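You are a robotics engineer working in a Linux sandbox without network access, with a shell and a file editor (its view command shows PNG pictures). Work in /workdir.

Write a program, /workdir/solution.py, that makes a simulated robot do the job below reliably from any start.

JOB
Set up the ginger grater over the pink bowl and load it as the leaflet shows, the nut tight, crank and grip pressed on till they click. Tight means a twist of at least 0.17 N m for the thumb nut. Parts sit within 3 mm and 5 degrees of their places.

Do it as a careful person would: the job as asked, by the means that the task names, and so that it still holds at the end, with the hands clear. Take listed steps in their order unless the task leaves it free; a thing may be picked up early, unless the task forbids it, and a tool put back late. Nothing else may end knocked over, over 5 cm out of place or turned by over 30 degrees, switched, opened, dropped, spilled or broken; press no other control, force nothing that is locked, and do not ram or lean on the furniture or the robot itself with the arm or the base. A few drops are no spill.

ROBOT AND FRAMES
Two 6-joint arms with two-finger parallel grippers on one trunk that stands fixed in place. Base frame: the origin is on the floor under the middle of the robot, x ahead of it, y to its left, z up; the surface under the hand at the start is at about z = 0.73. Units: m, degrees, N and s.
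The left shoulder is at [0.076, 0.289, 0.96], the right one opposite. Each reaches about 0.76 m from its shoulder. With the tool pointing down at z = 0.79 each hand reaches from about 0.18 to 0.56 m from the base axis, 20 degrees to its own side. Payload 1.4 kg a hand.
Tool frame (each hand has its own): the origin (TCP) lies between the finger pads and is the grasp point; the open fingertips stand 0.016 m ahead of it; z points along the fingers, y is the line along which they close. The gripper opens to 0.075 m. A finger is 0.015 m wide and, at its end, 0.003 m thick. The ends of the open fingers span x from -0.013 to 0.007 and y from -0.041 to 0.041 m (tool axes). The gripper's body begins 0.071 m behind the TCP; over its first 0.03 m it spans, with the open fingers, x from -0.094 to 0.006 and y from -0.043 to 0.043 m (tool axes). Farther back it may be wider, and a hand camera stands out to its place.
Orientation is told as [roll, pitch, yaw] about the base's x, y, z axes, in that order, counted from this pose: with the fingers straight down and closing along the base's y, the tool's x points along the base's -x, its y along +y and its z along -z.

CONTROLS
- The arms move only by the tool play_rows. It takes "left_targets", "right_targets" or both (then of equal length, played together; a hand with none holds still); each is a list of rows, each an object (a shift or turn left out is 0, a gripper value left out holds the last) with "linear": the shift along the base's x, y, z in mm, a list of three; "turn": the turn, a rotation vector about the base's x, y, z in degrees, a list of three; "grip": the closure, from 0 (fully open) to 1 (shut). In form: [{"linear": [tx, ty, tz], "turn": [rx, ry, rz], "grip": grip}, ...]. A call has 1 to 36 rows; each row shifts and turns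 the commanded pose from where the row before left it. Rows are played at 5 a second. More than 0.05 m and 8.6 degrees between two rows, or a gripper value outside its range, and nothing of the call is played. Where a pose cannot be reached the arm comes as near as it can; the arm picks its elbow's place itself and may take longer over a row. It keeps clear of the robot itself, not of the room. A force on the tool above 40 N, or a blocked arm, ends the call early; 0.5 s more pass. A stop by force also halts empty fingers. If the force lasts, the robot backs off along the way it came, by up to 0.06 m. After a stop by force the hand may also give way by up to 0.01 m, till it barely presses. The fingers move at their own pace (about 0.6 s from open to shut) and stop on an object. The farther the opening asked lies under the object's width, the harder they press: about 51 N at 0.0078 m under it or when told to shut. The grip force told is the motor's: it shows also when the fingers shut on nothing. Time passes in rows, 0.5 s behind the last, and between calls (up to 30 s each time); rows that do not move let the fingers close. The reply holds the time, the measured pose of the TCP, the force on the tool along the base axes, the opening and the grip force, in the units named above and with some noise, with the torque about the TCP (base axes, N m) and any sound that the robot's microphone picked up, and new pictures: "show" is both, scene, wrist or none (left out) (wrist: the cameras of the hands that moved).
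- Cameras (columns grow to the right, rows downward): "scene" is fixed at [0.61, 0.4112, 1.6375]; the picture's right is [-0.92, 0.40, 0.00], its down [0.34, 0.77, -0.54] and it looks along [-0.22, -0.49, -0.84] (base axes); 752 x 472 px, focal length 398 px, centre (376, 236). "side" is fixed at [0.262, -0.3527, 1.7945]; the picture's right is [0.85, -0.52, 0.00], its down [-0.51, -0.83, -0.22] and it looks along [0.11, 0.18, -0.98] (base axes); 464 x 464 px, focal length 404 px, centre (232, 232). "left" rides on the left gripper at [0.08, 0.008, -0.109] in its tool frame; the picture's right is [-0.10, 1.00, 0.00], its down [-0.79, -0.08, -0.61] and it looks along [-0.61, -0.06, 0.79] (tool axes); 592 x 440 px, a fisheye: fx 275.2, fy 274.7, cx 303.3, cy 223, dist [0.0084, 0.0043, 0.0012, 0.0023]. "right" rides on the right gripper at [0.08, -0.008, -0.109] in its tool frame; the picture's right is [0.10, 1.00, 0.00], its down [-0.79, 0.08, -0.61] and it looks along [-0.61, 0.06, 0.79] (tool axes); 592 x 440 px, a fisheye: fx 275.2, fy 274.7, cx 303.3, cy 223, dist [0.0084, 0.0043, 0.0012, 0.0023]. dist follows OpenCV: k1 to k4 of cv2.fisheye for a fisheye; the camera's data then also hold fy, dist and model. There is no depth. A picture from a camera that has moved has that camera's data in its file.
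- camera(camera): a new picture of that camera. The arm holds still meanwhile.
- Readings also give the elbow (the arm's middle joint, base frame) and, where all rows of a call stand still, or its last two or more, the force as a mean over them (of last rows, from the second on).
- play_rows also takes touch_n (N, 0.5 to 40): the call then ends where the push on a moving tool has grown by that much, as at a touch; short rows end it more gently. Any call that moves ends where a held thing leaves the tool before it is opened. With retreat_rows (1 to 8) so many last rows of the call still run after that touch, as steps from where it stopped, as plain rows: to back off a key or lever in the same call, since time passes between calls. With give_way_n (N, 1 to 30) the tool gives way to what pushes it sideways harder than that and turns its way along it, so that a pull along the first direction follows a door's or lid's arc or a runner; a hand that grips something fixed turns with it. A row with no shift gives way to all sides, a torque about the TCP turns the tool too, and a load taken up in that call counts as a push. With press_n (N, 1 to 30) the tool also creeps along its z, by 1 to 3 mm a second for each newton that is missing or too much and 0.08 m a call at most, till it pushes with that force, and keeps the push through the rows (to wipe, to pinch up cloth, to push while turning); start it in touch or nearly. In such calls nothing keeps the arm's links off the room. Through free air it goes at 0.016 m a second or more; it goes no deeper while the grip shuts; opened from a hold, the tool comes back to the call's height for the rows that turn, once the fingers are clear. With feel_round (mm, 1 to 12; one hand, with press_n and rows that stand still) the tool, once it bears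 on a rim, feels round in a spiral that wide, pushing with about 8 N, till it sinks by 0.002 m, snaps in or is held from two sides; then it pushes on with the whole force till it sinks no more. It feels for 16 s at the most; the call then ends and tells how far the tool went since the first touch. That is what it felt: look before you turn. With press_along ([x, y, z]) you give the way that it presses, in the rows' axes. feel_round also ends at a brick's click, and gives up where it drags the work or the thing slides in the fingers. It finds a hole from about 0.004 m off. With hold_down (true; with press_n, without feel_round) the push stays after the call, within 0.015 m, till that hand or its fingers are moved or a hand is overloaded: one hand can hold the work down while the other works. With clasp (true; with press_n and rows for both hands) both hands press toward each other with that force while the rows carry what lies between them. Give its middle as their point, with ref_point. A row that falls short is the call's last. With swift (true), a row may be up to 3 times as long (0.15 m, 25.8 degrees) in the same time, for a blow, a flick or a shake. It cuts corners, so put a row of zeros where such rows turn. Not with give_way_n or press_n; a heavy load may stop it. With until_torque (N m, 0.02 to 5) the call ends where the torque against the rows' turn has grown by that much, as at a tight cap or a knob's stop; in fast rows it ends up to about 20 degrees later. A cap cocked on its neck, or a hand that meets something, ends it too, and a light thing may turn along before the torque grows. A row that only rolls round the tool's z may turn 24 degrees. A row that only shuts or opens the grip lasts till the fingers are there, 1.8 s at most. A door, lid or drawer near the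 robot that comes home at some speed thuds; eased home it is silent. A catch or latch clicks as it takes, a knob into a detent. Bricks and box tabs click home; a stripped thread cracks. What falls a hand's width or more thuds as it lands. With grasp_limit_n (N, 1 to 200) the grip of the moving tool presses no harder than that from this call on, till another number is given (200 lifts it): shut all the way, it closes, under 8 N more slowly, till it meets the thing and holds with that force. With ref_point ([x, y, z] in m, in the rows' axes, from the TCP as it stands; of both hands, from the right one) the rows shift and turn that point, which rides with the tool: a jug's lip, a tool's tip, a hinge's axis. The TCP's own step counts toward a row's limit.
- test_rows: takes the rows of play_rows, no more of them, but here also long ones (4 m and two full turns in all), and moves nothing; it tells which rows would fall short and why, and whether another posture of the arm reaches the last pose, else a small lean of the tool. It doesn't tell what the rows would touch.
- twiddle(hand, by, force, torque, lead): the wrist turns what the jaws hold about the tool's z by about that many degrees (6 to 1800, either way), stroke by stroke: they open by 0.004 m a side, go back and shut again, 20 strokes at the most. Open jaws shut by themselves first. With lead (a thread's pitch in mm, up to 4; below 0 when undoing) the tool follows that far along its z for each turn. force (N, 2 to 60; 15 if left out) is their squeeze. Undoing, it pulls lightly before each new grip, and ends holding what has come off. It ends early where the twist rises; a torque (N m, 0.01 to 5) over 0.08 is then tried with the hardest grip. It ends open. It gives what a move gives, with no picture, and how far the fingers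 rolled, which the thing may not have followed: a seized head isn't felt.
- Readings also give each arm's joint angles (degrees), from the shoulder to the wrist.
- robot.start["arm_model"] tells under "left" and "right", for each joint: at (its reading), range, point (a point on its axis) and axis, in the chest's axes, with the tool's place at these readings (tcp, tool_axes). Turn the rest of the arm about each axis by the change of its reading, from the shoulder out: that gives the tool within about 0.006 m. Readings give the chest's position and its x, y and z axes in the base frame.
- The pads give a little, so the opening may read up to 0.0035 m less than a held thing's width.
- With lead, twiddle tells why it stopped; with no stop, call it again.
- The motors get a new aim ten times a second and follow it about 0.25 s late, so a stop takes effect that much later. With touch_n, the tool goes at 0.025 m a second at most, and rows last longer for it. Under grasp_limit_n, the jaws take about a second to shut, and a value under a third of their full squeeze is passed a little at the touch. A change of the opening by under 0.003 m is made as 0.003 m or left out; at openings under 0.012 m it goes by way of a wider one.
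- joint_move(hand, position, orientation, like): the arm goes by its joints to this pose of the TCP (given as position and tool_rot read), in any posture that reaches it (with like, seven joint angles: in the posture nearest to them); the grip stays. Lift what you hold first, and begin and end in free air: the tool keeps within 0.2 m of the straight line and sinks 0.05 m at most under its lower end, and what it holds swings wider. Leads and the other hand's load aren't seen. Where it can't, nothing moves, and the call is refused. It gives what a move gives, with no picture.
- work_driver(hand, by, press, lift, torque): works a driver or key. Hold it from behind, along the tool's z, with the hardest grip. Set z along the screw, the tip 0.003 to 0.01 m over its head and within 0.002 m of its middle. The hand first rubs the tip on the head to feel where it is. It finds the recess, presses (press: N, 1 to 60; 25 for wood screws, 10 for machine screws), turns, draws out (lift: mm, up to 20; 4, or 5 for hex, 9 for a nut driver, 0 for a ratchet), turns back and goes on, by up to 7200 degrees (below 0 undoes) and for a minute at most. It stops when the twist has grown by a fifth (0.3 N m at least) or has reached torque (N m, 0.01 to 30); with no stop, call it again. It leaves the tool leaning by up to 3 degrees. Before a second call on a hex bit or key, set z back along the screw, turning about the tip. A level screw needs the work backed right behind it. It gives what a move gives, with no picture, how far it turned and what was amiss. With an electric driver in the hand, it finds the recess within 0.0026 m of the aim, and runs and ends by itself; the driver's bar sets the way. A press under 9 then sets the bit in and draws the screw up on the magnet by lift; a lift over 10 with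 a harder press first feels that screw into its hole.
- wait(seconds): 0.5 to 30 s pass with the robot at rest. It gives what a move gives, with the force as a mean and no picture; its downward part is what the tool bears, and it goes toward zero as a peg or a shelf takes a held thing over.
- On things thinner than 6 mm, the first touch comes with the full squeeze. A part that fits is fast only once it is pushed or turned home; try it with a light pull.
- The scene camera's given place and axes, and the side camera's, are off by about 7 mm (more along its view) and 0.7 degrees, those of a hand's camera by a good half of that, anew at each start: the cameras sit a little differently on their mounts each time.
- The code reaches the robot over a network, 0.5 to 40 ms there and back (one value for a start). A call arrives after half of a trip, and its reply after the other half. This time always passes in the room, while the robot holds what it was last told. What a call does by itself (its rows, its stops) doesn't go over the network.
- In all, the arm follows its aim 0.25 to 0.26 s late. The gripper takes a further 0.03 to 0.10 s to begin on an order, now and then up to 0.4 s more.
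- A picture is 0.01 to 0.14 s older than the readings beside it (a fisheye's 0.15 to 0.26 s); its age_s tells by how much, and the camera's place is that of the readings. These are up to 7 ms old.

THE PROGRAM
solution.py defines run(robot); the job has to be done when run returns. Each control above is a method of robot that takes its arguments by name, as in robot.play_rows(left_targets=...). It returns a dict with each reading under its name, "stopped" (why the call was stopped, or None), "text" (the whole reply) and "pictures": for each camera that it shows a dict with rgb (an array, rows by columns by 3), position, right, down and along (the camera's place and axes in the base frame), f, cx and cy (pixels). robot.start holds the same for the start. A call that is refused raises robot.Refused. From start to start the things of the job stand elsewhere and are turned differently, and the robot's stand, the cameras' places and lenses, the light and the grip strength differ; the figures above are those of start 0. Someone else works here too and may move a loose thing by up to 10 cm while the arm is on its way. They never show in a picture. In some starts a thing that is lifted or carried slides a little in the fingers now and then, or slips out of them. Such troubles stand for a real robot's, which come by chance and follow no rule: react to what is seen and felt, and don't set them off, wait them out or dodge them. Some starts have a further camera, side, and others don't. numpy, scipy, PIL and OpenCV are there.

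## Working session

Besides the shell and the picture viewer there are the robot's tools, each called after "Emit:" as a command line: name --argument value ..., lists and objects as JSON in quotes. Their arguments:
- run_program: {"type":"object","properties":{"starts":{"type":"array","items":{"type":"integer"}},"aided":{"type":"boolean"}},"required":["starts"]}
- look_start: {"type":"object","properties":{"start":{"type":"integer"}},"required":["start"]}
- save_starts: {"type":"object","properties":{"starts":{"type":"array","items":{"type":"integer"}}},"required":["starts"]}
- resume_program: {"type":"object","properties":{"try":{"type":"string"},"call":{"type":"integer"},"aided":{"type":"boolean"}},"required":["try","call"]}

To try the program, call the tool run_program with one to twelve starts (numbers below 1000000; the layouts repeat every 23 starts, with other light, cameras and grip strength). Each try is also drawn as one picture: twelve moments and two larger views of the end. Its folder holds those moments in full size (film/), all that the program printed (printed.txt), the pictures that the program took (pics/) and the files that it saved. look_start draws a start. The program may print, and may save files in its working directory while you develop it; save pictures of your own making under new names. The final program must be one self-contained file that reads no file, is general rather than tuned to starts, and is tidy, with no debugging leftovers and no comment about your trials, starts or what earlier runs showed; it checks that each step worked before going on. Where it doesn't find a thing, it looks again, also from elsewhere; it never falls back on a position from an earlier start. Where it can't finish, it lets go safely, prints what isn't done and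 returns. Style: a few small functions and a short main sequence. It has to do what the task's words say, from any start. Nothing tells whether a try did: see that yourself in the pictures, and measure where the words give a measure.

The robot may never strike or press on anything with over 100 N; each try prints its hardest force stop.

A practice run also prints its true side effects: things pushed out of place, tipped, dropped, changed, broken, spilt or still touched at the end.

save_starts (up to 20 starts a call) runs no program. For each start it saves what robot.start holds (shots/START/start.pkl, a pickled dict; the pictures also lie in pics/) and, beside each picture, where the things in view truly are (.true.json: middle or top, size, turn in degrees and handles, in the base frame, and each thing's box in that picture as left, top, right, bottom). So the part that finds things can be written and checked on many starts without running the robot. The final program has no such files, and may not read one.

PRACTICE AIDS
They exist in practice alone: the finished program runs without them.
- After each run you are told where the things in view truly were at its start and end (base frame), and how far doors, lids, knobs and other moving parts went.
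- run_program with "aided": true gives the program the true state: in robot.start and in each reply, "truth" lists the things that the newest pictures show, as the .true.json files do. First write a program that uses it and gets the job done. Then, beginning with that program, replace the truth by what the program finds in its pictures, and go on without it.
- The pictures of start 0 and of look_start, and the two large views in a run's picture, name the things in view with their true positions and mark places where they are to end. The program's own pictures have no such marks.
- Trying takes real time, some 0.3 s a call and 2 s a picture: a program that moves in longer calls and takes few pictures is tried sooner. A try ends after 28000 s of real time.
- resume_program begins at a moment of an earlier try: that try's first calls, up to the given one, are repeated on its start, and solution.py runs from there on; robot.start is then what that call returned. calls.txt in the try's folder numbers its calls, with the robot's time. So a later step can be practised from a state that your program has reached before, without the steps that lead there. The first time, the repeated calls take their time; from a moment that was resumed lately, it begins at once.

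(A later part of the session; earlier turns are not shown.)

View /workdir/runs/078_start239/film.png

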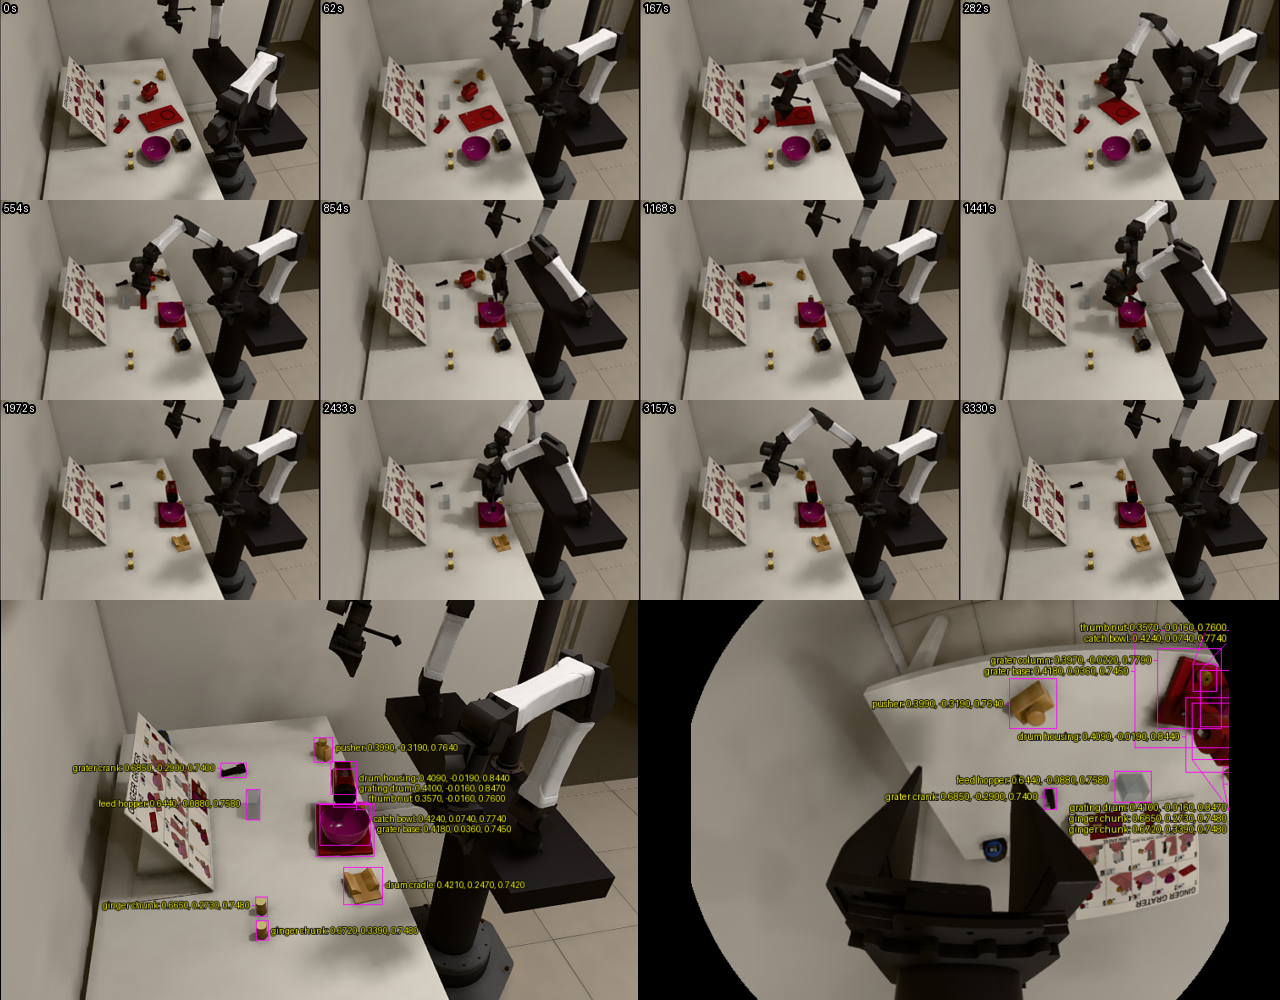

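```bash
cd /workdir; ls runs/078_start239/ runs/078_start239/film; ls runs/078_start239/pics | sed 's/.*_//' | sort | uniq -c; wc -l runs/078_start239/calls.txt; sed -n '1,3p;330,345p' runs/078_start239/calls.txt | cut -c1-200; cat src/70_find*
```

```text
runs/078_start239/:
calls.txt
film
film.png
pics
printed.txt
solution.py

runs/078_start239/film:
00_0s.png
01_62s.png
02_167s.png
03_282s.png
04_554s.png
05_854s.png
06_1168s.png
07_1441s.png
08_1972s.png
09_2433s.png
10_3157s.png
11_3330s.png
    233 left.json
    233 left.png
    274 right.json
    274 right.png
      1 scene.json
      1 scene.png
      1 side.json
      1 side.png
1825 runs/078_start239/calls.txt
1 2.0 s play_rows
2 2.0 s camera
3 3.7 s play_rows
330 552.5 s camera
331 554.1 s play_rows
332 554.1 s camera
333 555.3 s play_rows
334 555.3 s camera
335 556.1 s play_rows
336 556.9 s play_rows
337 557.6 s play_rows
338 558.3 s play_rows
339 559.0 s play_rows
340 560.2 s play_rows
341 561.7 s play_rows
342 561.7 s camera
343 566.6 s play_rows
344 571.0 s play_rows
345 571.0 s camera
# ---------------------------------------------------------------- finding things

LEVELS = [(RED, (0.5, 2), 1), (PINK, (0.7,), 1), (TAN, (0.5, 1.2, 2.2), 1), (GLASS, (0.5, 1.1), 9), (DARK, (0.9, 1.3), 9), (DARK, (0.4,), 1)]


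def patches(view):
    """The tint and the convex outline of each coloured patch that stands mostly free of others, largest first."""
    found, coloured = [], cv2.dilate(view.tints[[RED, PINK]].max(0), np.ones((3, 3)))
    for tint, levels, bridge in LEVELS:
        for level in levels:
            mask = view.tints[tint] > level + (tint == DARK) * coloured
            mask = cv2.morphologyEx(mask.astype(np.uint8), cv2.MORPH_OPEN, np.ones((3, 3)))
            mask = cv2.morphologyEx(mask, cv2.MORPH_CLOSE, np.ones((bridge, bridge)))
            for edge in cv2.findContours(mask, cv2.RETR_EXTERNAL, cv2.CHAIN_APPROX_NONE)[0]:
                outline = cv2.convexHull(edge)[:, 0].astype(np.float32)
                area, centre = cv2.contourArea(outline), centre_of(outline)
                if area < 40 or any(t == tint and abs(a / area - 1) < 0.2 and norm(c - centre) < 4 for a, c, t, _ in found):
                    continue
                if tint == DARK and (sample(view.tints[DARK], edge + 5 * unit(edge - centre)) > 0.5).mean() > 0.55:
                    continue
                if tint in (RED, PINK) or (sample(coloured, edge + 3 * unit(edge - centre)) > 0.5).mean() < 0.25:
                    found.append((area, centre, tint, outline))
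    return [patch[2:] for patch in sorted(found, key=lambda patch: -patch[0])]


def centre_of(outline):
    moments = cv2.moments(outline)
    return np.array([moments["m10"], moments["m01"]], np.float32) / (moments["m00"] + 1e-9)


def likeness(view, patch, pose, outline):
    """How much an outline has in common with that of a shape's tinted patch, middle on middle."""
    own = cv2.convexHull(view.project(at(pose, patch)).astype(np.float32))[:, 0]
    common = cv2.intersectConvexConvex(own - centre_of(own), outline - centre_of(outline))[0]
    return common / (cv2.contourArea(own) + cv2.contourArea(outline) - common)


def lay_on_ray(thing, eye, ray, stance, point):
    """The pose on the table in which a point of a thing in the given stance lies on a camera's ray.
    What has been dropped may lie on the base instead."""
    point, ray, base = at(stance, point), eye[:3, :3] @ ray, thing.world.base
    low, high = (eye[:3, 3] + ray * (floor + point[2] - eye[2, 3]) / min(ray[2], -0.1) for floor in (TABLE, TABLE + 18))
    on_base = thing.dropped and base.known and (abs(at(inv(base.pose), high)[:2]) < base.shape.half[:2]).all()
    return shift(*(high if on_base else low) - point) @ stance


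def propped(thing, pose):
    """Whether a thing may have fallen on another one, or against it."""
    return thing.dropped and gap_to(obstacles(thing.world, thing), at(pose, thing.kind.skin), np.zeros(len(thing.kind.skin))) < 10


def sighting(view, outline, thing, patch, pose):
    """A patch read as a thing near some pose: how well it fits, the kind, the pose on the table, the pose in the camera's frame."""
    eye, shape = view.camera.pose, thing.shape
    matrix = carry(inv(pose) @ shift(*at(pose, patch.mean(0))))
    doubt = matrix @ (spread(5, 5, 5, 2, 2, 10) + ASKEW * propped(thing, pose)) @ matrix.T
    found = fit(view, [(shape, EYE)], inv(eye) @ pose, doubt, inv(eye) @ pose, 8)
    quality = found.merit * likeness(view, patch, found.pose, outline) ** 0.5 * found.support / (found.support + 6)
    way, stance = stance_near(thing.rests, eye @ found.pose)
    pose = lay_on_ray(thing, eye, unit(at(found.pose, shape.middle)), stance, shape.middle)
    return quality * (1 if way < len(thing.kind.rests) else 1.05 if thing.kind is NUT else 0.93), thing.kind, pose, found.pose


def sightings(view, outline, thing, patch):
    """The ways to read a patch as a thing."""
    eye, kind, world = view.camera.pose, thing.kind, thing.world
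    ray, middle = view.rays(centre_of(outline)), (patch.max(0) + patch.min(0)) / 2
    poses = [lay_on_ray(thing, eye, ray, turn("z", yaw) @ rest, middle)
             for rest in thing.rests for yaw in range(0, 360 // len(kind.folds) if rest[2, 2] > 0.9 else 360, 15)]
    spot = poses[0][:3, 3]
    if spot[0] < 135 or unit(spot - eye[:3, 3])[2] > -0.45 or min(norm(spot - shoulder) for shoulder in SHOULDER.values()) > 850:
        return []
    if len(world.table) and on_top(world, spot[None]) < -130:
        return []
    alike = np.array([likeness(view, patch, inv(eye) @ pose, outline) for pose in poses])
    found = [sighting(view, outline, thing, patch, poses[i]) for i in np.argsort(-alike)[:6 + 4 * len(thing.rests)]
             if alike[i] > max(0.5, alike.max() - 0.2)]
    if found and kind.twin is not None:
        found.append(sighting(view, outline, thing, patch, eye @ max(found, key=lambda s: s[0])[3] @ kind.twin))
    return [s for s in found if s[0] > 0.35]


def turned_alike(kind, pose, other):
    return np.trace(inv(pose) @ other @ kind.folds, axis1=1, axis2=2).max() > 3.8


def lay_down(thing, pose, doubt=30):
    thing.put(thing.world, pose, spread(0))
    thing.loosen(spread(doubt, doubt, 0.3, 0.5, 0.5, doubt / 2) + ASKEW * propped(thing, pose))
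    thing.fallen = ((pose @ thing.kind.folds)[:, 2, :3] @ thing.kind.rests[0, 2, :3]).max() < 0.7


def lose(thing):
    """Takes a thing to lie somewhere under where it was last."""
    lay_down(thing, on_table(*thing.pose[:2, 3]) @ thing.kind.rests[0])
    thing.known, thing.lead, thing.rests = 0.01, 0.0, thing.kind.falls


def take_in(view, found):
    """Takes in the readings of one patch, best first. What more pictures show, and show better, overrules the rest."""
    world, (quality, kind, pose, _) = view.camera.world, found[0]
    spot = at(pose, kind.shape.middle)
    world.sighted.append((quality, view.number, kind, spot))
    backing = sorted(s[:2] for s in world.sighted if s[2] is kind and norm(s[3] - spot) < 35)
    evidence = sum({number: quality for quality, number in backing}.values())
    apart = {t: norm(t.middle - spot) for t in world.things if t.known}
    rivals = [t for t in apart if apart[t] < (40 if t.kind is kind else 22) and t is not world.cradle]
    thing = min((t for t in world.loose if t.kind is kind), key=lambda t: apart[t] - 99 if t in rivals else t.known)
    if thing not in rivals:
        if any(t.known > evidence or t not in world.loose for t in [thing, *rivals]):
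            return
        for rival in rivals:
            rival.known = 0.0
        lay_down(thing, pose)
        thing.lead = 0.0
    for_it, against = ([s for s in found if s[1] is kind and turned_alike(kind, s[2], thing.pose) == alike] + [(0.3,)]
                       for alike in (True, False))
    thing.lead += for_it[0][0] - against[0][0]
    if thing.lead < 0:
        thing.lead, for_it = -thing.lead, against
        lay_down(thing, for_it[0][2])
    if len(for_it) > 1:
        thing.known = max(thing.known, evidence)
        observe(view, thing, start=for_it[0][3])


def blank_known(view):
    """Takes the colour out of whatever in a picture is accounted for, so that a thing that has fallen against it stands out."""
    world, masks = view.camera.world, np.zeros(view.tints.shape, np.uint8)
    for thing in sorted((t for t in world.things if t.known >= 1 and not t.dropped), key=lambda t: (t is world.cradle, -norm(t.shape.half))):
        if thing is world.cradle or thing.fitted or observe(view, thing).score > SEEN or thing is world.base:
            corners = at(inv(view.camera.pose) @ thing.pose, thing.shape.corners)
            if corners[:, 2].min() > 0 and thing.kind is not HOPPER:
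                for tint in {RED: [RED], PINK: [PINK]}.get(thing.shape.tint, [TAN, DARK, GLASS]):
                    cv2.fillConvexPoly(masks[tint], cv2.convexHull(view.project(corners).round().astype(np.int32)), 1)
    view.tints *= [1 - cv2.dilate(mask, np.ones((3, 3))) for mask in masks]


def scan(view):
    """Takes in every loose thing that a picture shows."""
    world = view.camera.world
    if any(t.dropped for t in world.loose):
        blank_known(view)
    for tint, outline in patches(view):
        things = {t.kind: t for t in sorted(world.loose, key=lambda t: len(t.rests)) if t.shape.tint == tint}
        if found := [s for thing in things.values() for patch in thing.shape.patches for s in sightings(view, outline, thing, patch)]:
            take_in(view, sorted(found, key=lambda s: -s[0]))


def nearest_arm(thing):
    return min(thing.world.arms, key=lambda arm: (arm.busy, norm(thing.middle - SHOULDER[arm.side])))


def close_look(arm, thing):
    rest(arm.other)
    point_camera(arm, thing.middle, [thing], unit(arm.world.chance.normal(EYE[:2, :3], 0.5)), 150 + norm(thing.shape.half))
    return photograph(arm)


def inspect(thing):
    """Looks at a loose thing from near by, and forgets it if it is not seen."""
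    world, spot, known = thing.world, thing.middle, thing.known
    view, thing.known = close_look(nearest_arm(thing), thing), 0.01
    world.sighted = [s for s in world.sighted if norm(s[3] - spot) > 35]
    scan(view)
    if thing.known < 0.5:
        found = observe(view, thing)
        thing.known = 0.6 * (found.score > SEEN + 2.5 / (found.support + 1))
    if thing.known and norm(thing.middle - spot) < 35:
        thing.known += known
    elif len(world.table) and thing.kind not in (BASE, DRUM):
        thing.rests = thing.kind.falls
        scan(view)


def overviews(world):
    """Takes the two cameras over the table in turn, three times in slightly different ways."""
    for offset, farther in ((0, 0), (12, 110), (-12, 0)):
        for arm, outward in ((world.left, 1), (world.right, -1)):
            for bearing, reach, rise, tilt in ((0, 330, 60, 18), (35, 320, 60, 12), (0, 240, -20, -15), (-35, 300, 60, 12)):
                tool = shift(*SHOULDER[arm.side]) @ turn("z", bearing * outward + offset) @ shift(reach + farther, 0, rise)
                with contextlib.suppress(Setback):
                    rest(arm.other)
                    travel(arm, arm.joints_for(tool @ turn("y", 180 - tilt - offset / 2)).clip(LOWEST + 3, HIGHEST - 3))
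                    yield photograph(arm)
            for _ in range(2 * any(t.dropped for t in world.loose)):
                with contextlib.suppress(Setback):
                    yield close_look(arm, world.base)


def find(*things):
    """Looks round till the things are known, and which way round they lie."""
    views, looks = overviews(things[0].world), dict.fromkeys(things, 0)
    for count in itertools.count():
        while unsure := [t for t in things if t.known and (t.known < 1 or t.lead < 0.12) and looks[t] < 4]:
            if count < 8 and len(things) > 1:
                break
            looks[unsure[0]] += 1
            with contextlib.suppress(Setback):
                inspect(unsure[0])
        missing = [t.name for t in things if t.known < 1]
        if not missing and not unsure:
            return
        if not (view := next(views, None)):
            raise Setback("not found: " + ", ".join(missing))
        scan(view)


def locate(thing):
    """Makes sure of a loose thing before it is picked up, and of any other that has been lost."""
    for each in [t for t in thing.world.loose if t.known < 1 and t is not thing] + [thing]:
        if each.known:
            inspect(each)
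        find(each)


def survey(world):
    for arm in world.arms:
        rest(arm)
        calibrate_camera(arm)
    find(*world.loose)
    world.cradle.put(world.drum, inv(CRADLED), spread(0))
    world.cradle.hang_on(world)
    world.cradle.known = 1.0
    world.table = np.vstack([at(t.pose, t.shape.corners)[:, :2] for t in world.things])
```

```bash
cd /workdir; cat src/75_handle*; cat src/80_job*
```

```text
# ---------------------------------------------------------------- picking up and putting down

class Seat:
    """Where a thing belongs on its host, and for how long a stretch it slides in; the first grasp may leave it short by so much,
    and the jaws have so much to spare for letting go."""

    def __init__(self, thing, host, place, depth, push=9, clear=20, mouth=8, short=0, spare=12, handicap=0, arm=None):
        self.thing, self.host, self.place, self.depth, self.push, self.short = thing, host, place, depth, push, short
        self.clear, self.mouth, self.spare, self.handicap, self.arm, self.fold = depth + clear, depth + mouth, spare, handicap, arm, EYE

    @property
    def pose(self):
        return self.host.pose @ self.place @ self.fold

    @property
    def miss(self):
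        return to_step(inv(self.pose) @ self.thing.pose)

    @property
    def up(self):
        return (EYE if self.host is self.thing.world else self.pose)[:3, 2]

    def over(self, height, aside=EYE):
        """The pose of the tool that holds the thing so high over the seat."""
        return shift(*height * self.up) @ self.pose @ aside @ inv(self.thing.place)

    def costs(self, arm):
        pose = self.pose @ shift(z=self.short)
        costs = grasp_costs(arm, self.thing, [pose], pose[:3, 2] * (self.clear - self.short), self.spare - 2)[0].min(0)
        return costs + (self.handicap if self.arm in (None, arm) else np.inf)


def look(arm, *things):
    """Takes a picture, and tells how well it shows the last of the things."""
    view, world = photograph(arm), arm.world
    grater = [t for t in world.things if t is world.base or t.fitted]
    together = list(dict.fromkeys(t for t in (*things, *grater) if t in grater))
    if things[0] in grater and len(together) > 1:
        observe(view, *together)
    return [observe(view, thing).score for thing in things][-1]


def make_sure(arm, thing):
    """Checks from close by that a loose thing is still there, and lies the way round that it was taken to."""
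    view, eye, twin = photograph(arm), arm.camera.pose, thing.kind.twin
    found = observe(view, thing)
    if found.score < SEEN:
        thing.known, thing.lead = 0.01, 0.0
        arm.shun()
        raise Setback(f"the {thing.name} is not where it was")
    if twin is not None:
        turned = best_fit(view, [(thing.shape, EYE)], found.pose @ twin, spread(2, 2), blockers_for(eye, [thing], [arm]))
        if turned.merit > found.merit + 0.07:
            lay_down(thing, thing.pose @ twin, 4)
            thing.lead = 1.0
            raise Setback(f"the {thing.name} lies the other way round")


def take_hold(arm, thing, grasp, width):
    set_jaws(arm, opening(width))
    travel(arm, arm.joints_for(thing.pose @ grasp @ shift(z=-50)))
    for back in (22, 0, 0):
        if back and not thing.fitted:
            make_sure(arm, thing)
        else:
            look(arm, thing)
        glide(arm, thing.pose @ grasp @ shift(z=-back))
    settle(arm, thing.pose @ grasp)
    arm.busy = True
    set_jaws(arm, 0, thing.kind.squeeze)
    if not -min(4.5, 0.75 * width) < arm.width - width < 3:
        arm.shun()
        raise Setback(f"the fingers did not close on the {thing.name}")


def pick(arm, thing, grasp, width):
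    take_hold(arm, thing, grasp, width)
    thing.hang_on(arm)
    thing.loosen(spread(1.5, 3))
    arm.pinch = arm.width
    glide(arm, shift(*LIFT) @ arm.pose)
    look(arm, thing)


def let_go(arm, parent=None):
    drive({arm: arm.read}, 0.4)
    if arm.held:
        arm.held.hang_on(parent)
    arm.busy = False
    set_jaws(arm, arm.width + 14)
    with contextlib.suppress(Blocked):
        glide(arm, arm.pose @ shift(z=-45))


def carry_to(arm, seat):
    """Carries the held thing to just over its seat, turned the way that suits the arm best."""
    thing = seat.thing
    joints = arm.joints_for(np.array([seat.over(height, thing.kind.folds) for height in (seat.short, seat.clear)]))
    room, gap = slack(joints).min(0), elbow_room(arm, thing, joints[0], arm.width + seat.spare)
    best = np.argmax(np.minimum(room, 20) + gap - norm(joints[0] - arm.read) / 20 + 10 * np.minimum(np.minimum(room, gap), 3))
    seat.fold = seat.fold @ thing.kind.folds[best]
    travel(arm, joints[1, best])


def set_down(arm, pose):
    thing = arm.held
    seat = Seat(thing, arm.world, pose, 0, clear=LIFT[2])
    carry_to(arm, seat)
    look(arm, thing)
    with contextlib.suppress(Blocked):
        glide(arm, seat.over(16))
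        for height in (12, 8, 5):
            nudge(arm, seat.over(height))
        slide(arm, -seat.up, 16, 2)
    let_go(arm, arm.world)
    lay_down(thing, at_rest(thing, shift(*(thing.pose - pose)[:3, 3]) @ pose), 8)
    thing.rests = thing.kind.falls if thing.fallen else thing.kind.rests


def rake_path(arm, thing):
    """A mark, and joint angles that lay the fingertips over a thing's far edge, by choice near an end, and draw them back."""
    world, (x, y, _) = arm.world, thing.middle - SHOULDER[arm.side]
    outward = shift(*thing.middle) @ turn("z", np.degrees(math.atan2(y, x)))
    points = np.mgrid[-40:60, -22:23:22, -20:50].reshape(3, -1).T
    points = points[thing.shape.gap(at(inv(thing.pose) @ outward, points)) < 0]
    edges = [max(points[points[:, 1] == side], key=sum) for side in np.unique(points[:, 1])]
    tools = np.array([shift(*edge) @ turn("y", pitch) @ turn("z", roll) @ shift(z=-16)
                      for edge in edges for pitch in range(115, 175, 3) for roll in (-90, 90)])
    joints = arm.joints_for(outward @ shift((6, 6, -35, -75), 0, (24, 0, 0, 0))[:, None] @ tools)
    gaps = elbow_room(arm, thing, joints.reshape(-1, 6), 0).reshape(4, -1).min(0)
    fixtures = obstacles(world, thing, *(t for t in world.loose if t not in (world.base, world.drum)))
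    free = (slack(joints).min(0) > 2) & (gap_to(fixtures, *arm_balls(arm, joints.reshape(-1, 6), 0)).reshape(4, -1).min(0) > 8)
    marks = np.where(free, np.minimum(gaps, 25) + abs(tools[:, 1, 3]) / 3, -np.inf)
    return marks.max(), joints[:, marks.argmax()]


def rake(thing):
    """Draws a thing that no grasp reaches nearer, or first makes room for that."""
    world = thing.world
    mark, path, arm = max(((*rake_path(arm, thing), arm) for arm in world.arms if not arm.busy), key=lambda plan: plan[0])
    if np.isinf(mark):
        raise Setback(f"the {thing.name} is out of reach")
    over, touch, _, end = arm.links(path)[-1]
    for other in world.loose:
        if other not in (thing, world.base, world.drum) and gap_to([(other.shape, other.pose)], *arm_balls(arm, path, 0)).min() < 10:
            return clear_away(other, on_table(*other.middle[:2]), on_table(*end[:2, 3]))
    over, pull = inv(thing.pose) @ over, (end - touch)[:3, 3]
    rest(arm.other)
    set_jaws(arm, 0)
    travel(arm, path[0])
    look(arm, thing)
    settle(arm, thing.pose @ over)
    slide(arm, -EYE[2, :3], 35, 2)
    goals = arm.joints_for(shift(*np.outer(pull, np.linspace(0, 1, 20))) @ arm.pose)
    play({arm: goals + arm.strain(goals, 2 * unit(pull) - (0, 0, 3))})
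    glide(arm, shift(*LIFT) @ arm.pose)
    lay_down(thing, shift(*pull / 2) @ thing.pose)


def fetch(thing, goal, pick_up=True):
    """Hands a thing on by way of the table till one grasp takes it to its goal. Tells the arm for that grasp."""
    for _ in range(8):
        locate(thing)
        if neighbour := hindrance(thing):
            clear_away(neighbour, on_table(*thing.middle[:2]), on_table(*neighbour.middle[:2]))
            continue
        if np.isinf(lifting_cost(thing)) and (thing.fallen or thing.middle[2] < TABLE + 16):
            rake(thing)
            continue
        arm, grasp, width, stop = next_hop(thing, goal)
        if stop is not None or pick_up:
            rest(arm.other)
            pick(arm, thing, grasp, width)
        if stop is None:
            return arm
        set_down(arm, stop)
    raise Setback(f"the {thing.name} does not get to where it is needed")


def put_aside(arm, spots):
    """Sets the held thing down on the handiest of the spots, even if the fingertips will meet the table a little before it does."""
    thing = arm.held
    for height in (0, 4, 8, 16):
        joints = arm.joints_for((shift(z=[[height], [LIFT[2]]]) @ spots)[:, :, None] @ thing.kind.folds @ inv(thing.place))
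        room = slack(joints).min(0)
        spot, fold = np.nonzero(room > 2)
        gap = elbow_room(arm, thing, joints[0, spot, fold], arm.width + 14)
        if (gap > 2).any():
            costs = 10 / room[spot, fold] + 12 / np.maximum(gap - 2, 0.01) + norm(spots[spot, :3, 3] - thing.middle) / 300
            return set_down(arm, spots[spot[costs.argmin()]])
    raise Setback(f"there is no room to put the {thing.name} down")


def clear_away(thing, *kept):
    spots = free_spots(thing, *kept)
    put_aside(fetch(thing, lambda arm: grasp_costs(arm, thing, spots[:60], LIFT).min((0, 1), initial=np.inf)), spots)


# ---------------------------------------------------------------- fitting things

def watch(seat, arms):
    return max(look(arm, seat.host, seat.thing) for arm in arms)


def frame_mouth(arm, seat):
    """Brings the other hand's camera to bear on where the thing goes in."""
    mouth = at(seat.pose, (0, 0, seat.mouth))
    across = [seat.up, unit(mouth - arm.camera.pose[:3, 3])]
    if not arm.other.busy:
        with contextlib.suppress(Blocked):
            point_camera(arm.other, mouth, [seat.thing, seat.host], across, booked=[arm.joints_for(seat.over(seat.short))])
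    watch(seat, [arm.other])


def enter(arm, seat, until):
    """Finds the way into the seat by light touches that spiral out from where the pictures show it."""
    watch(seat, [arm])
    frame_mouth(arm, seat)
    if all(look(each, seat.host) < (GLIMPSED if seat.host.fitted else SEEN) for each in (arm.other, arm)):
        seat.host.known = 0.01
        raise Setback(f"the {seat.host.name} is not where it was")
    glide(arm, seat.over(seat.depth + 9))
    for touch in range(16):
        if touch % 6 == 5:
            frame_mouth(arm, seat)
        aside = turn("z", 137.5 * touch) @ shift(0.55 * touch ** 0.5) @ turn("z", (1 + touch / 4) * math.sin(touch) - 137.5 * touch)
        for height in (6, 4.5, 3, 1.5, 0):
            nudge(arm, seat.over(seat.depth + height, aside))
            if height == 6:
                hover = arm.aim
            if height == 6 and touch % 3 == 2 or height in (6, 3) and touch == 0:
                watch(seat, arm.world.arms)
        trim = arm.aim - arm.read
        slide(arm, -seat.up, seat.miss[2] - until, 2)
        if seat.miss[2] < until + 2:
            return drive({arm: arm.read + trim}, 0.25)
        drive({arm: hover + (hover - arm.read) / 2}, 0.25)
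        seat.thing.loosen(spread(0.3, 0.7))
    raise Setback(f"the {seat.thing.name} does not go in")


def wobble(arm, seat):
    """Frees a thing that jams on its way in, and keeps the push on it meanwhile."""
    sides = turn("z", np.arange(13) * 60)
    goals = arm.joints_for(seat.over(seat.miss[2], sides @ turn("x", [2] * 12 + [0]) @ inv(sides)))
    play({arm: arm.aim + goals - goals[-1]})


def push_home(arm, seat):
    for push in (seat.push, 2):
        slide(arm, -seat.up, seat.miss[2] + 4, push)
        if seat.miss[2] < max(2.5, seat.depth / 8):
            return
        rest(arm.other)
        wobble(arm, seat)
    if seat.miss[2] > max(3, seat.depth / 5):
        arm.shun()
        raise Setback(f"the {seat.thing.name} sticks")


def guide_in(arm, seat, until, finish):
    """After a setback the thing is drawn straight out again, or it would take its host along."""
    carry_to(arm, seat)
    try:
        enter(arm, seat, until)
        finish(arm, seat)
    except Setback:
        if arm.held:
            slide(arm, seat.up, seat.clear - seat.miss[2], 15)
        raise


def insert(arm, seat):
    guide_in(arm, seat, max(seat.depth - 7, 0), push_home)
    let_go(arm, seat.host)
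    confirm(seat)


def fit_part(seat):
    insert(fetch(seat.thing, seat.costs), seat)


def confirm(seat):
    """Takes the thing as fitted, if a camera sees it so."""
    thing, arms = seat.thing, seat.thing.world.arms
    play = spread(0.6, 0.6, 4, 2, 2, 3) if seat.short else spread(0.4, 0.5)
    thing.put(seat.host, seat.place @ shift(z=np.clip(seat.miss[2], 0, seat.short)), play)
    seat.host.loosen(spread(0.5, 0.8) * seat.host.fitted)
    score = watch(seat, arms)
    for arm in arms * 2:
        if score < SEEN and not arm.busy:
            with contextlib.suppress(Blocked):
                rest(arm.other)
                point_camera(arm, thing.middle, [thing], [unit(thing.middle - arm.camera.pose[:3, 3])])
                score = max(score, watch(seat, [arm]))
    if score < GLIMPSED:
        lose(thing)
        raise Setback(f"the {thing.name} is not seen in its place")


# ---------------------------------------------------------------- the job

def steps(w):
    """The steps in the leaflet's order, each a name, a function and its argument."""
    return [("finding the parts", survey, w),
            ("setting the base in reach", site_base, w),
            ("bowl", fit_on_base, Seat(w.bowl, w.base, shift(-39, 0, 15.7), 3, push=2)),
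            ("column", fit_on_base, Seat(w.column, w.base, shift(60, -11, 15.2), 15.8)),
            ("thumb nut", fit_nut, w),
            ("housing", fit_part, Seat(w.housing, w.column, shift(-5.5, 11, 52), 18)),
            ("drum", fit_drum, w),
            ("crank", fit_crank, w),
            ("grip", fit_grip, w),
            ("letting the crank hang", hang_crank, w),
            ("hopper", fit_hopper, w),
            ("first ginger", load_ginger, w.ginger),
            ("second ginger", load_ginger, w.second_ginger),
            ("pusher", fit_part, Seat(w.pusher, w.hopper, shift(z=29), 27, push=2))]


def free_hands(arms):
    """Puts down what the hands carry, and lets go of what they hold."""
    for arm in arms * 3:
        with contextlib.suppress(Setback):
            if arm.held:
                put_aside(arm, free_spots(arm.held))
            elif arm.busy:
                let_go(arm)


def attempt(world, name, step, argument):
    """Tries a step a few times, and tells whether it worked. The drum stays held while the crank stands out sideways."""
    for _ in range(8):
        try:
            step(argument)
            return True
        except (Setback, world.robot.Refused) as trouble:
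            print(f"{name}: {trouble}")
            free_hands([world.right] if name in ("crank", "grip") and world.crank.fitted else world.arms)
    return False


def run(robot):
    world = World(robot)
    left = [name for name, *_ in itertools.dropwhile(lambda step: attempt(world, *step), steps(world))]
    free_hands(world.arms)
    for arm in world.arms:
        with contextlib.suppress(Setback):
            rest(arm)
    print("Not done: " + ", ".join(left) if left else "The grater is set up and loaded.")
```

```bash
cd /workdir; awk '$2>850 && $2<1300 && $4=="camera" {printf "%s@%s ", $1,$2}' runs/078_start239/calls.txt; echo; ls runs/078_start239/pics | grep png | awk -F_ '{print $1"_"substr($2,1,1)}' | sed -n '100,260p' | tr '\n' ' '; cat runs/078_start239/pics/$(ls runs/078_start239/pics | grep json | sed -n 150p)
```

```text
576@865.3 637@944.1 697@1021.5 739@1074.8 740@1075.8 743@1084.3 746@1095.5 748@1097.4 750@1099.3 758@1106.4 767@1122.2 770@1137.0 772@1141.9 774@1144.5 776@1148.6 778@1154.5 780@1158.7 783@1170.1 785@1178.0 787@1186.9 791@1199.5 793@1201.6 795@1203.3 800@1208.4 803@1220.0 816@1232.1 819@1248.5 821@1250.0 823@1251.3 827@1255.2 831@1276.3 844@1288.4 846@1298.1 
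1200_r 1204_l 1207_l 1209_l 1211_l 1214_l 1218_l 1221_r 1223_r 1225_r 1227_r 1230_r 1232_r 1234_r 1238_l 1240_l 1242_l 1244_l 1247_l 1250_l 1254_l 1258_r 1260_r 1262_r 1264_r 1267_r 1270_r 1273_r 1276_l 1278_l 1280_l 1282_l 1285_l 1288_l 1291_r 1293_r 1295_r 1297_r 1299_r 1301_r 1305_l 1307_l 1309_l 1312_l 1314_l 1316_l 1319_r 1321_r 1323_r 1325_r 1327_r 1329_r 1332_l 1334_l 1336_l 1338_l 133_l 1340_l 1343_l 1346_r 1348_r 1350_r 1352_r 1354_r 1357_r 1360_r 1363_r 1367_l 1369_l 1371_l 1373_l 1376_l 1379_l 1382_r 1384_r 1386_r 1388_r 138_r 1391_r 1393_r 1395_r 1399_l 1401_l 1403_l 1405_l 1407_l 1409_l 140_r 1412_r 1414_r 1416_r 1418_r 1420_r 1425_l 1427_l 142_r 1430_r 1433_l 1435_l 1437_l 1439_l 1441_l 1444_l 1447_r 1449_r 1451_r 1453_r 1455_r 1457_r 1460_r 1463_r 1466_l 1468_l 1470_l 1487_r 1490_l 1492_l 1494_l 1509_r 1512_l 1514_l 1516_l 1518_l 1520_l 1522_l 1525_l 1528_r 1530_r 1532_r 1534_r 1537_r 1539_r 1543_l 1545_l 1547_l 1549_l 1551_l 1553_l 1557_r 1559_r 1561_r 1563_r 1565_r 1568_r 1572_l 1574_l 1576_l 1578_l 1580_l 1582_l 1586_l 1589_r 1591_r 1593_r 1595_r 1597_r 1600_r 1603_r 1606_r 1609_l 160_r {"position": [0.4242, 0.1327, 0.9967], "right": [-0.245, -0.9543, -0.1709], "down": [-0.9052, 0.162, 0.3928], "along": [-0.3473, 0.2508, -0.9036], "f": 275.2, "cx": 303.3, "cy": 223.0, "fy": 274.7, "dist": [0.0084, 0.0043, 0.0012, 0.0023], "model": "fisheye", "age_s": 0.2}
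```

```bash
cd /workdir; cat > dev/sheet.py <<'E'
import sys,glob,os
from PIL import Image, ImageDraw
run=sys.argv[1]; lo,hi=int(sys.argv[2]),int(sys.argv[3]); step=int(sys.argv[4]) if len(sys.argv)>4 else 1
fs=sorted(glob.glob(f'/workdir/runs/{run}/pics/*.png'),key=lambda f:int(os.path.basename(f).split('_')[0]))
fs=[f for f in fs if lo<=int(os.path.basename(f).split('_')[0])<=hi][::step][:20]
W,H=370,275; c=4
im=Image.new('RGB',(W*c,H*((len(fs)+c-1)//c)))
for i,f in enumerate(fs):
    p=Image.open(f).convert('RGB').resize((W,H)); ImageDraw.Draw(p).text((4,4),os.path.basename(f),fill=(255,255,0)); im.paste(p,(W*(i%c),H*(i//c)))
im.save('/workdir/dev/v/sheet.png')
E
python3 dev/sheet.py 078_start239 739 835; ls runs/078_start239/pics | grep png | awk -F_ '$1>690 && $1<900{print $1"_"substr($2,1,1)}' | sort -n | tr '\n' ' '
```

```text
748_l 791_l 792_r 795_r 798_r 800_r 802_r 811_r 820_r 823_l 825_l 827_l 829_l 831_l 833_l 837_r 839_r 841_r 845_r 847_r 849_r 854_r 857_r 871_r 874_r 876_r 878_r 882_r 886_r 899_r Traceback (most recent call last):
  File "/workdir/dev/sheet.py", line 10, in <module>
    im.save('/workdir/dev/v/sheet.png')
    ~~~~~~~^^^^^^^^^^^^^^^^^^^^^^^^^^^^
    fp = builtins.open(filename, "w+b")
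FileNotFoundError: [Errno 2] No such file or directory: '/workdir/dev/v/sheet.png'
```

View /workdir/dev/v/sheet.png

```text
The path /workdir/dev/v/sheet.png does not exist. Please provide a valid path.
```

```bash
cd /workdir; ls; sed -i 's#/workdir/dev/v/#/workdir/v/#' dev/sheet.py; python3 dev/sheet.py 078_start239 791 857
```

```text
B
L
S
T
dev
old
pics
runs
shots
solution.py
src
start0
v
```

View /workdir/v/sheet.png

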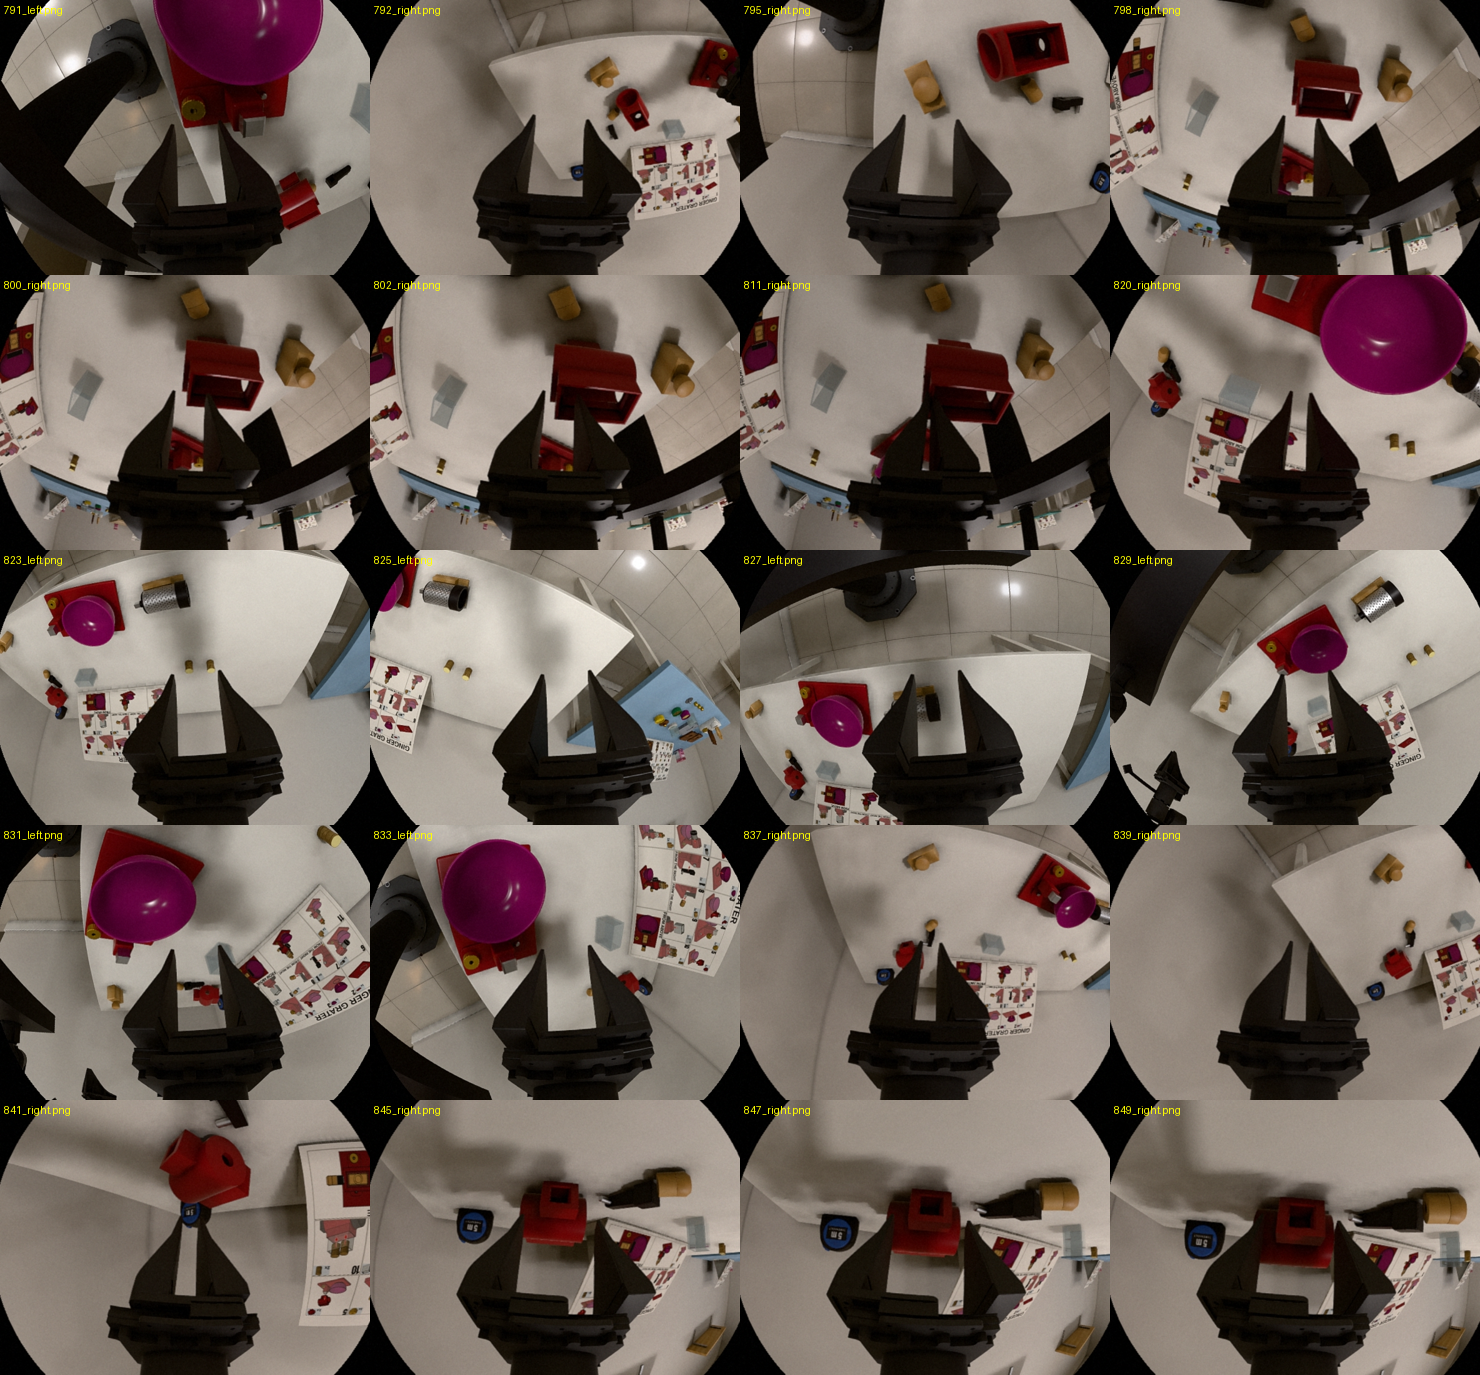

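```bash
cd /workdir; python3 dev/sheet.py 078_start239 849 935
```

```text
(no output)
```

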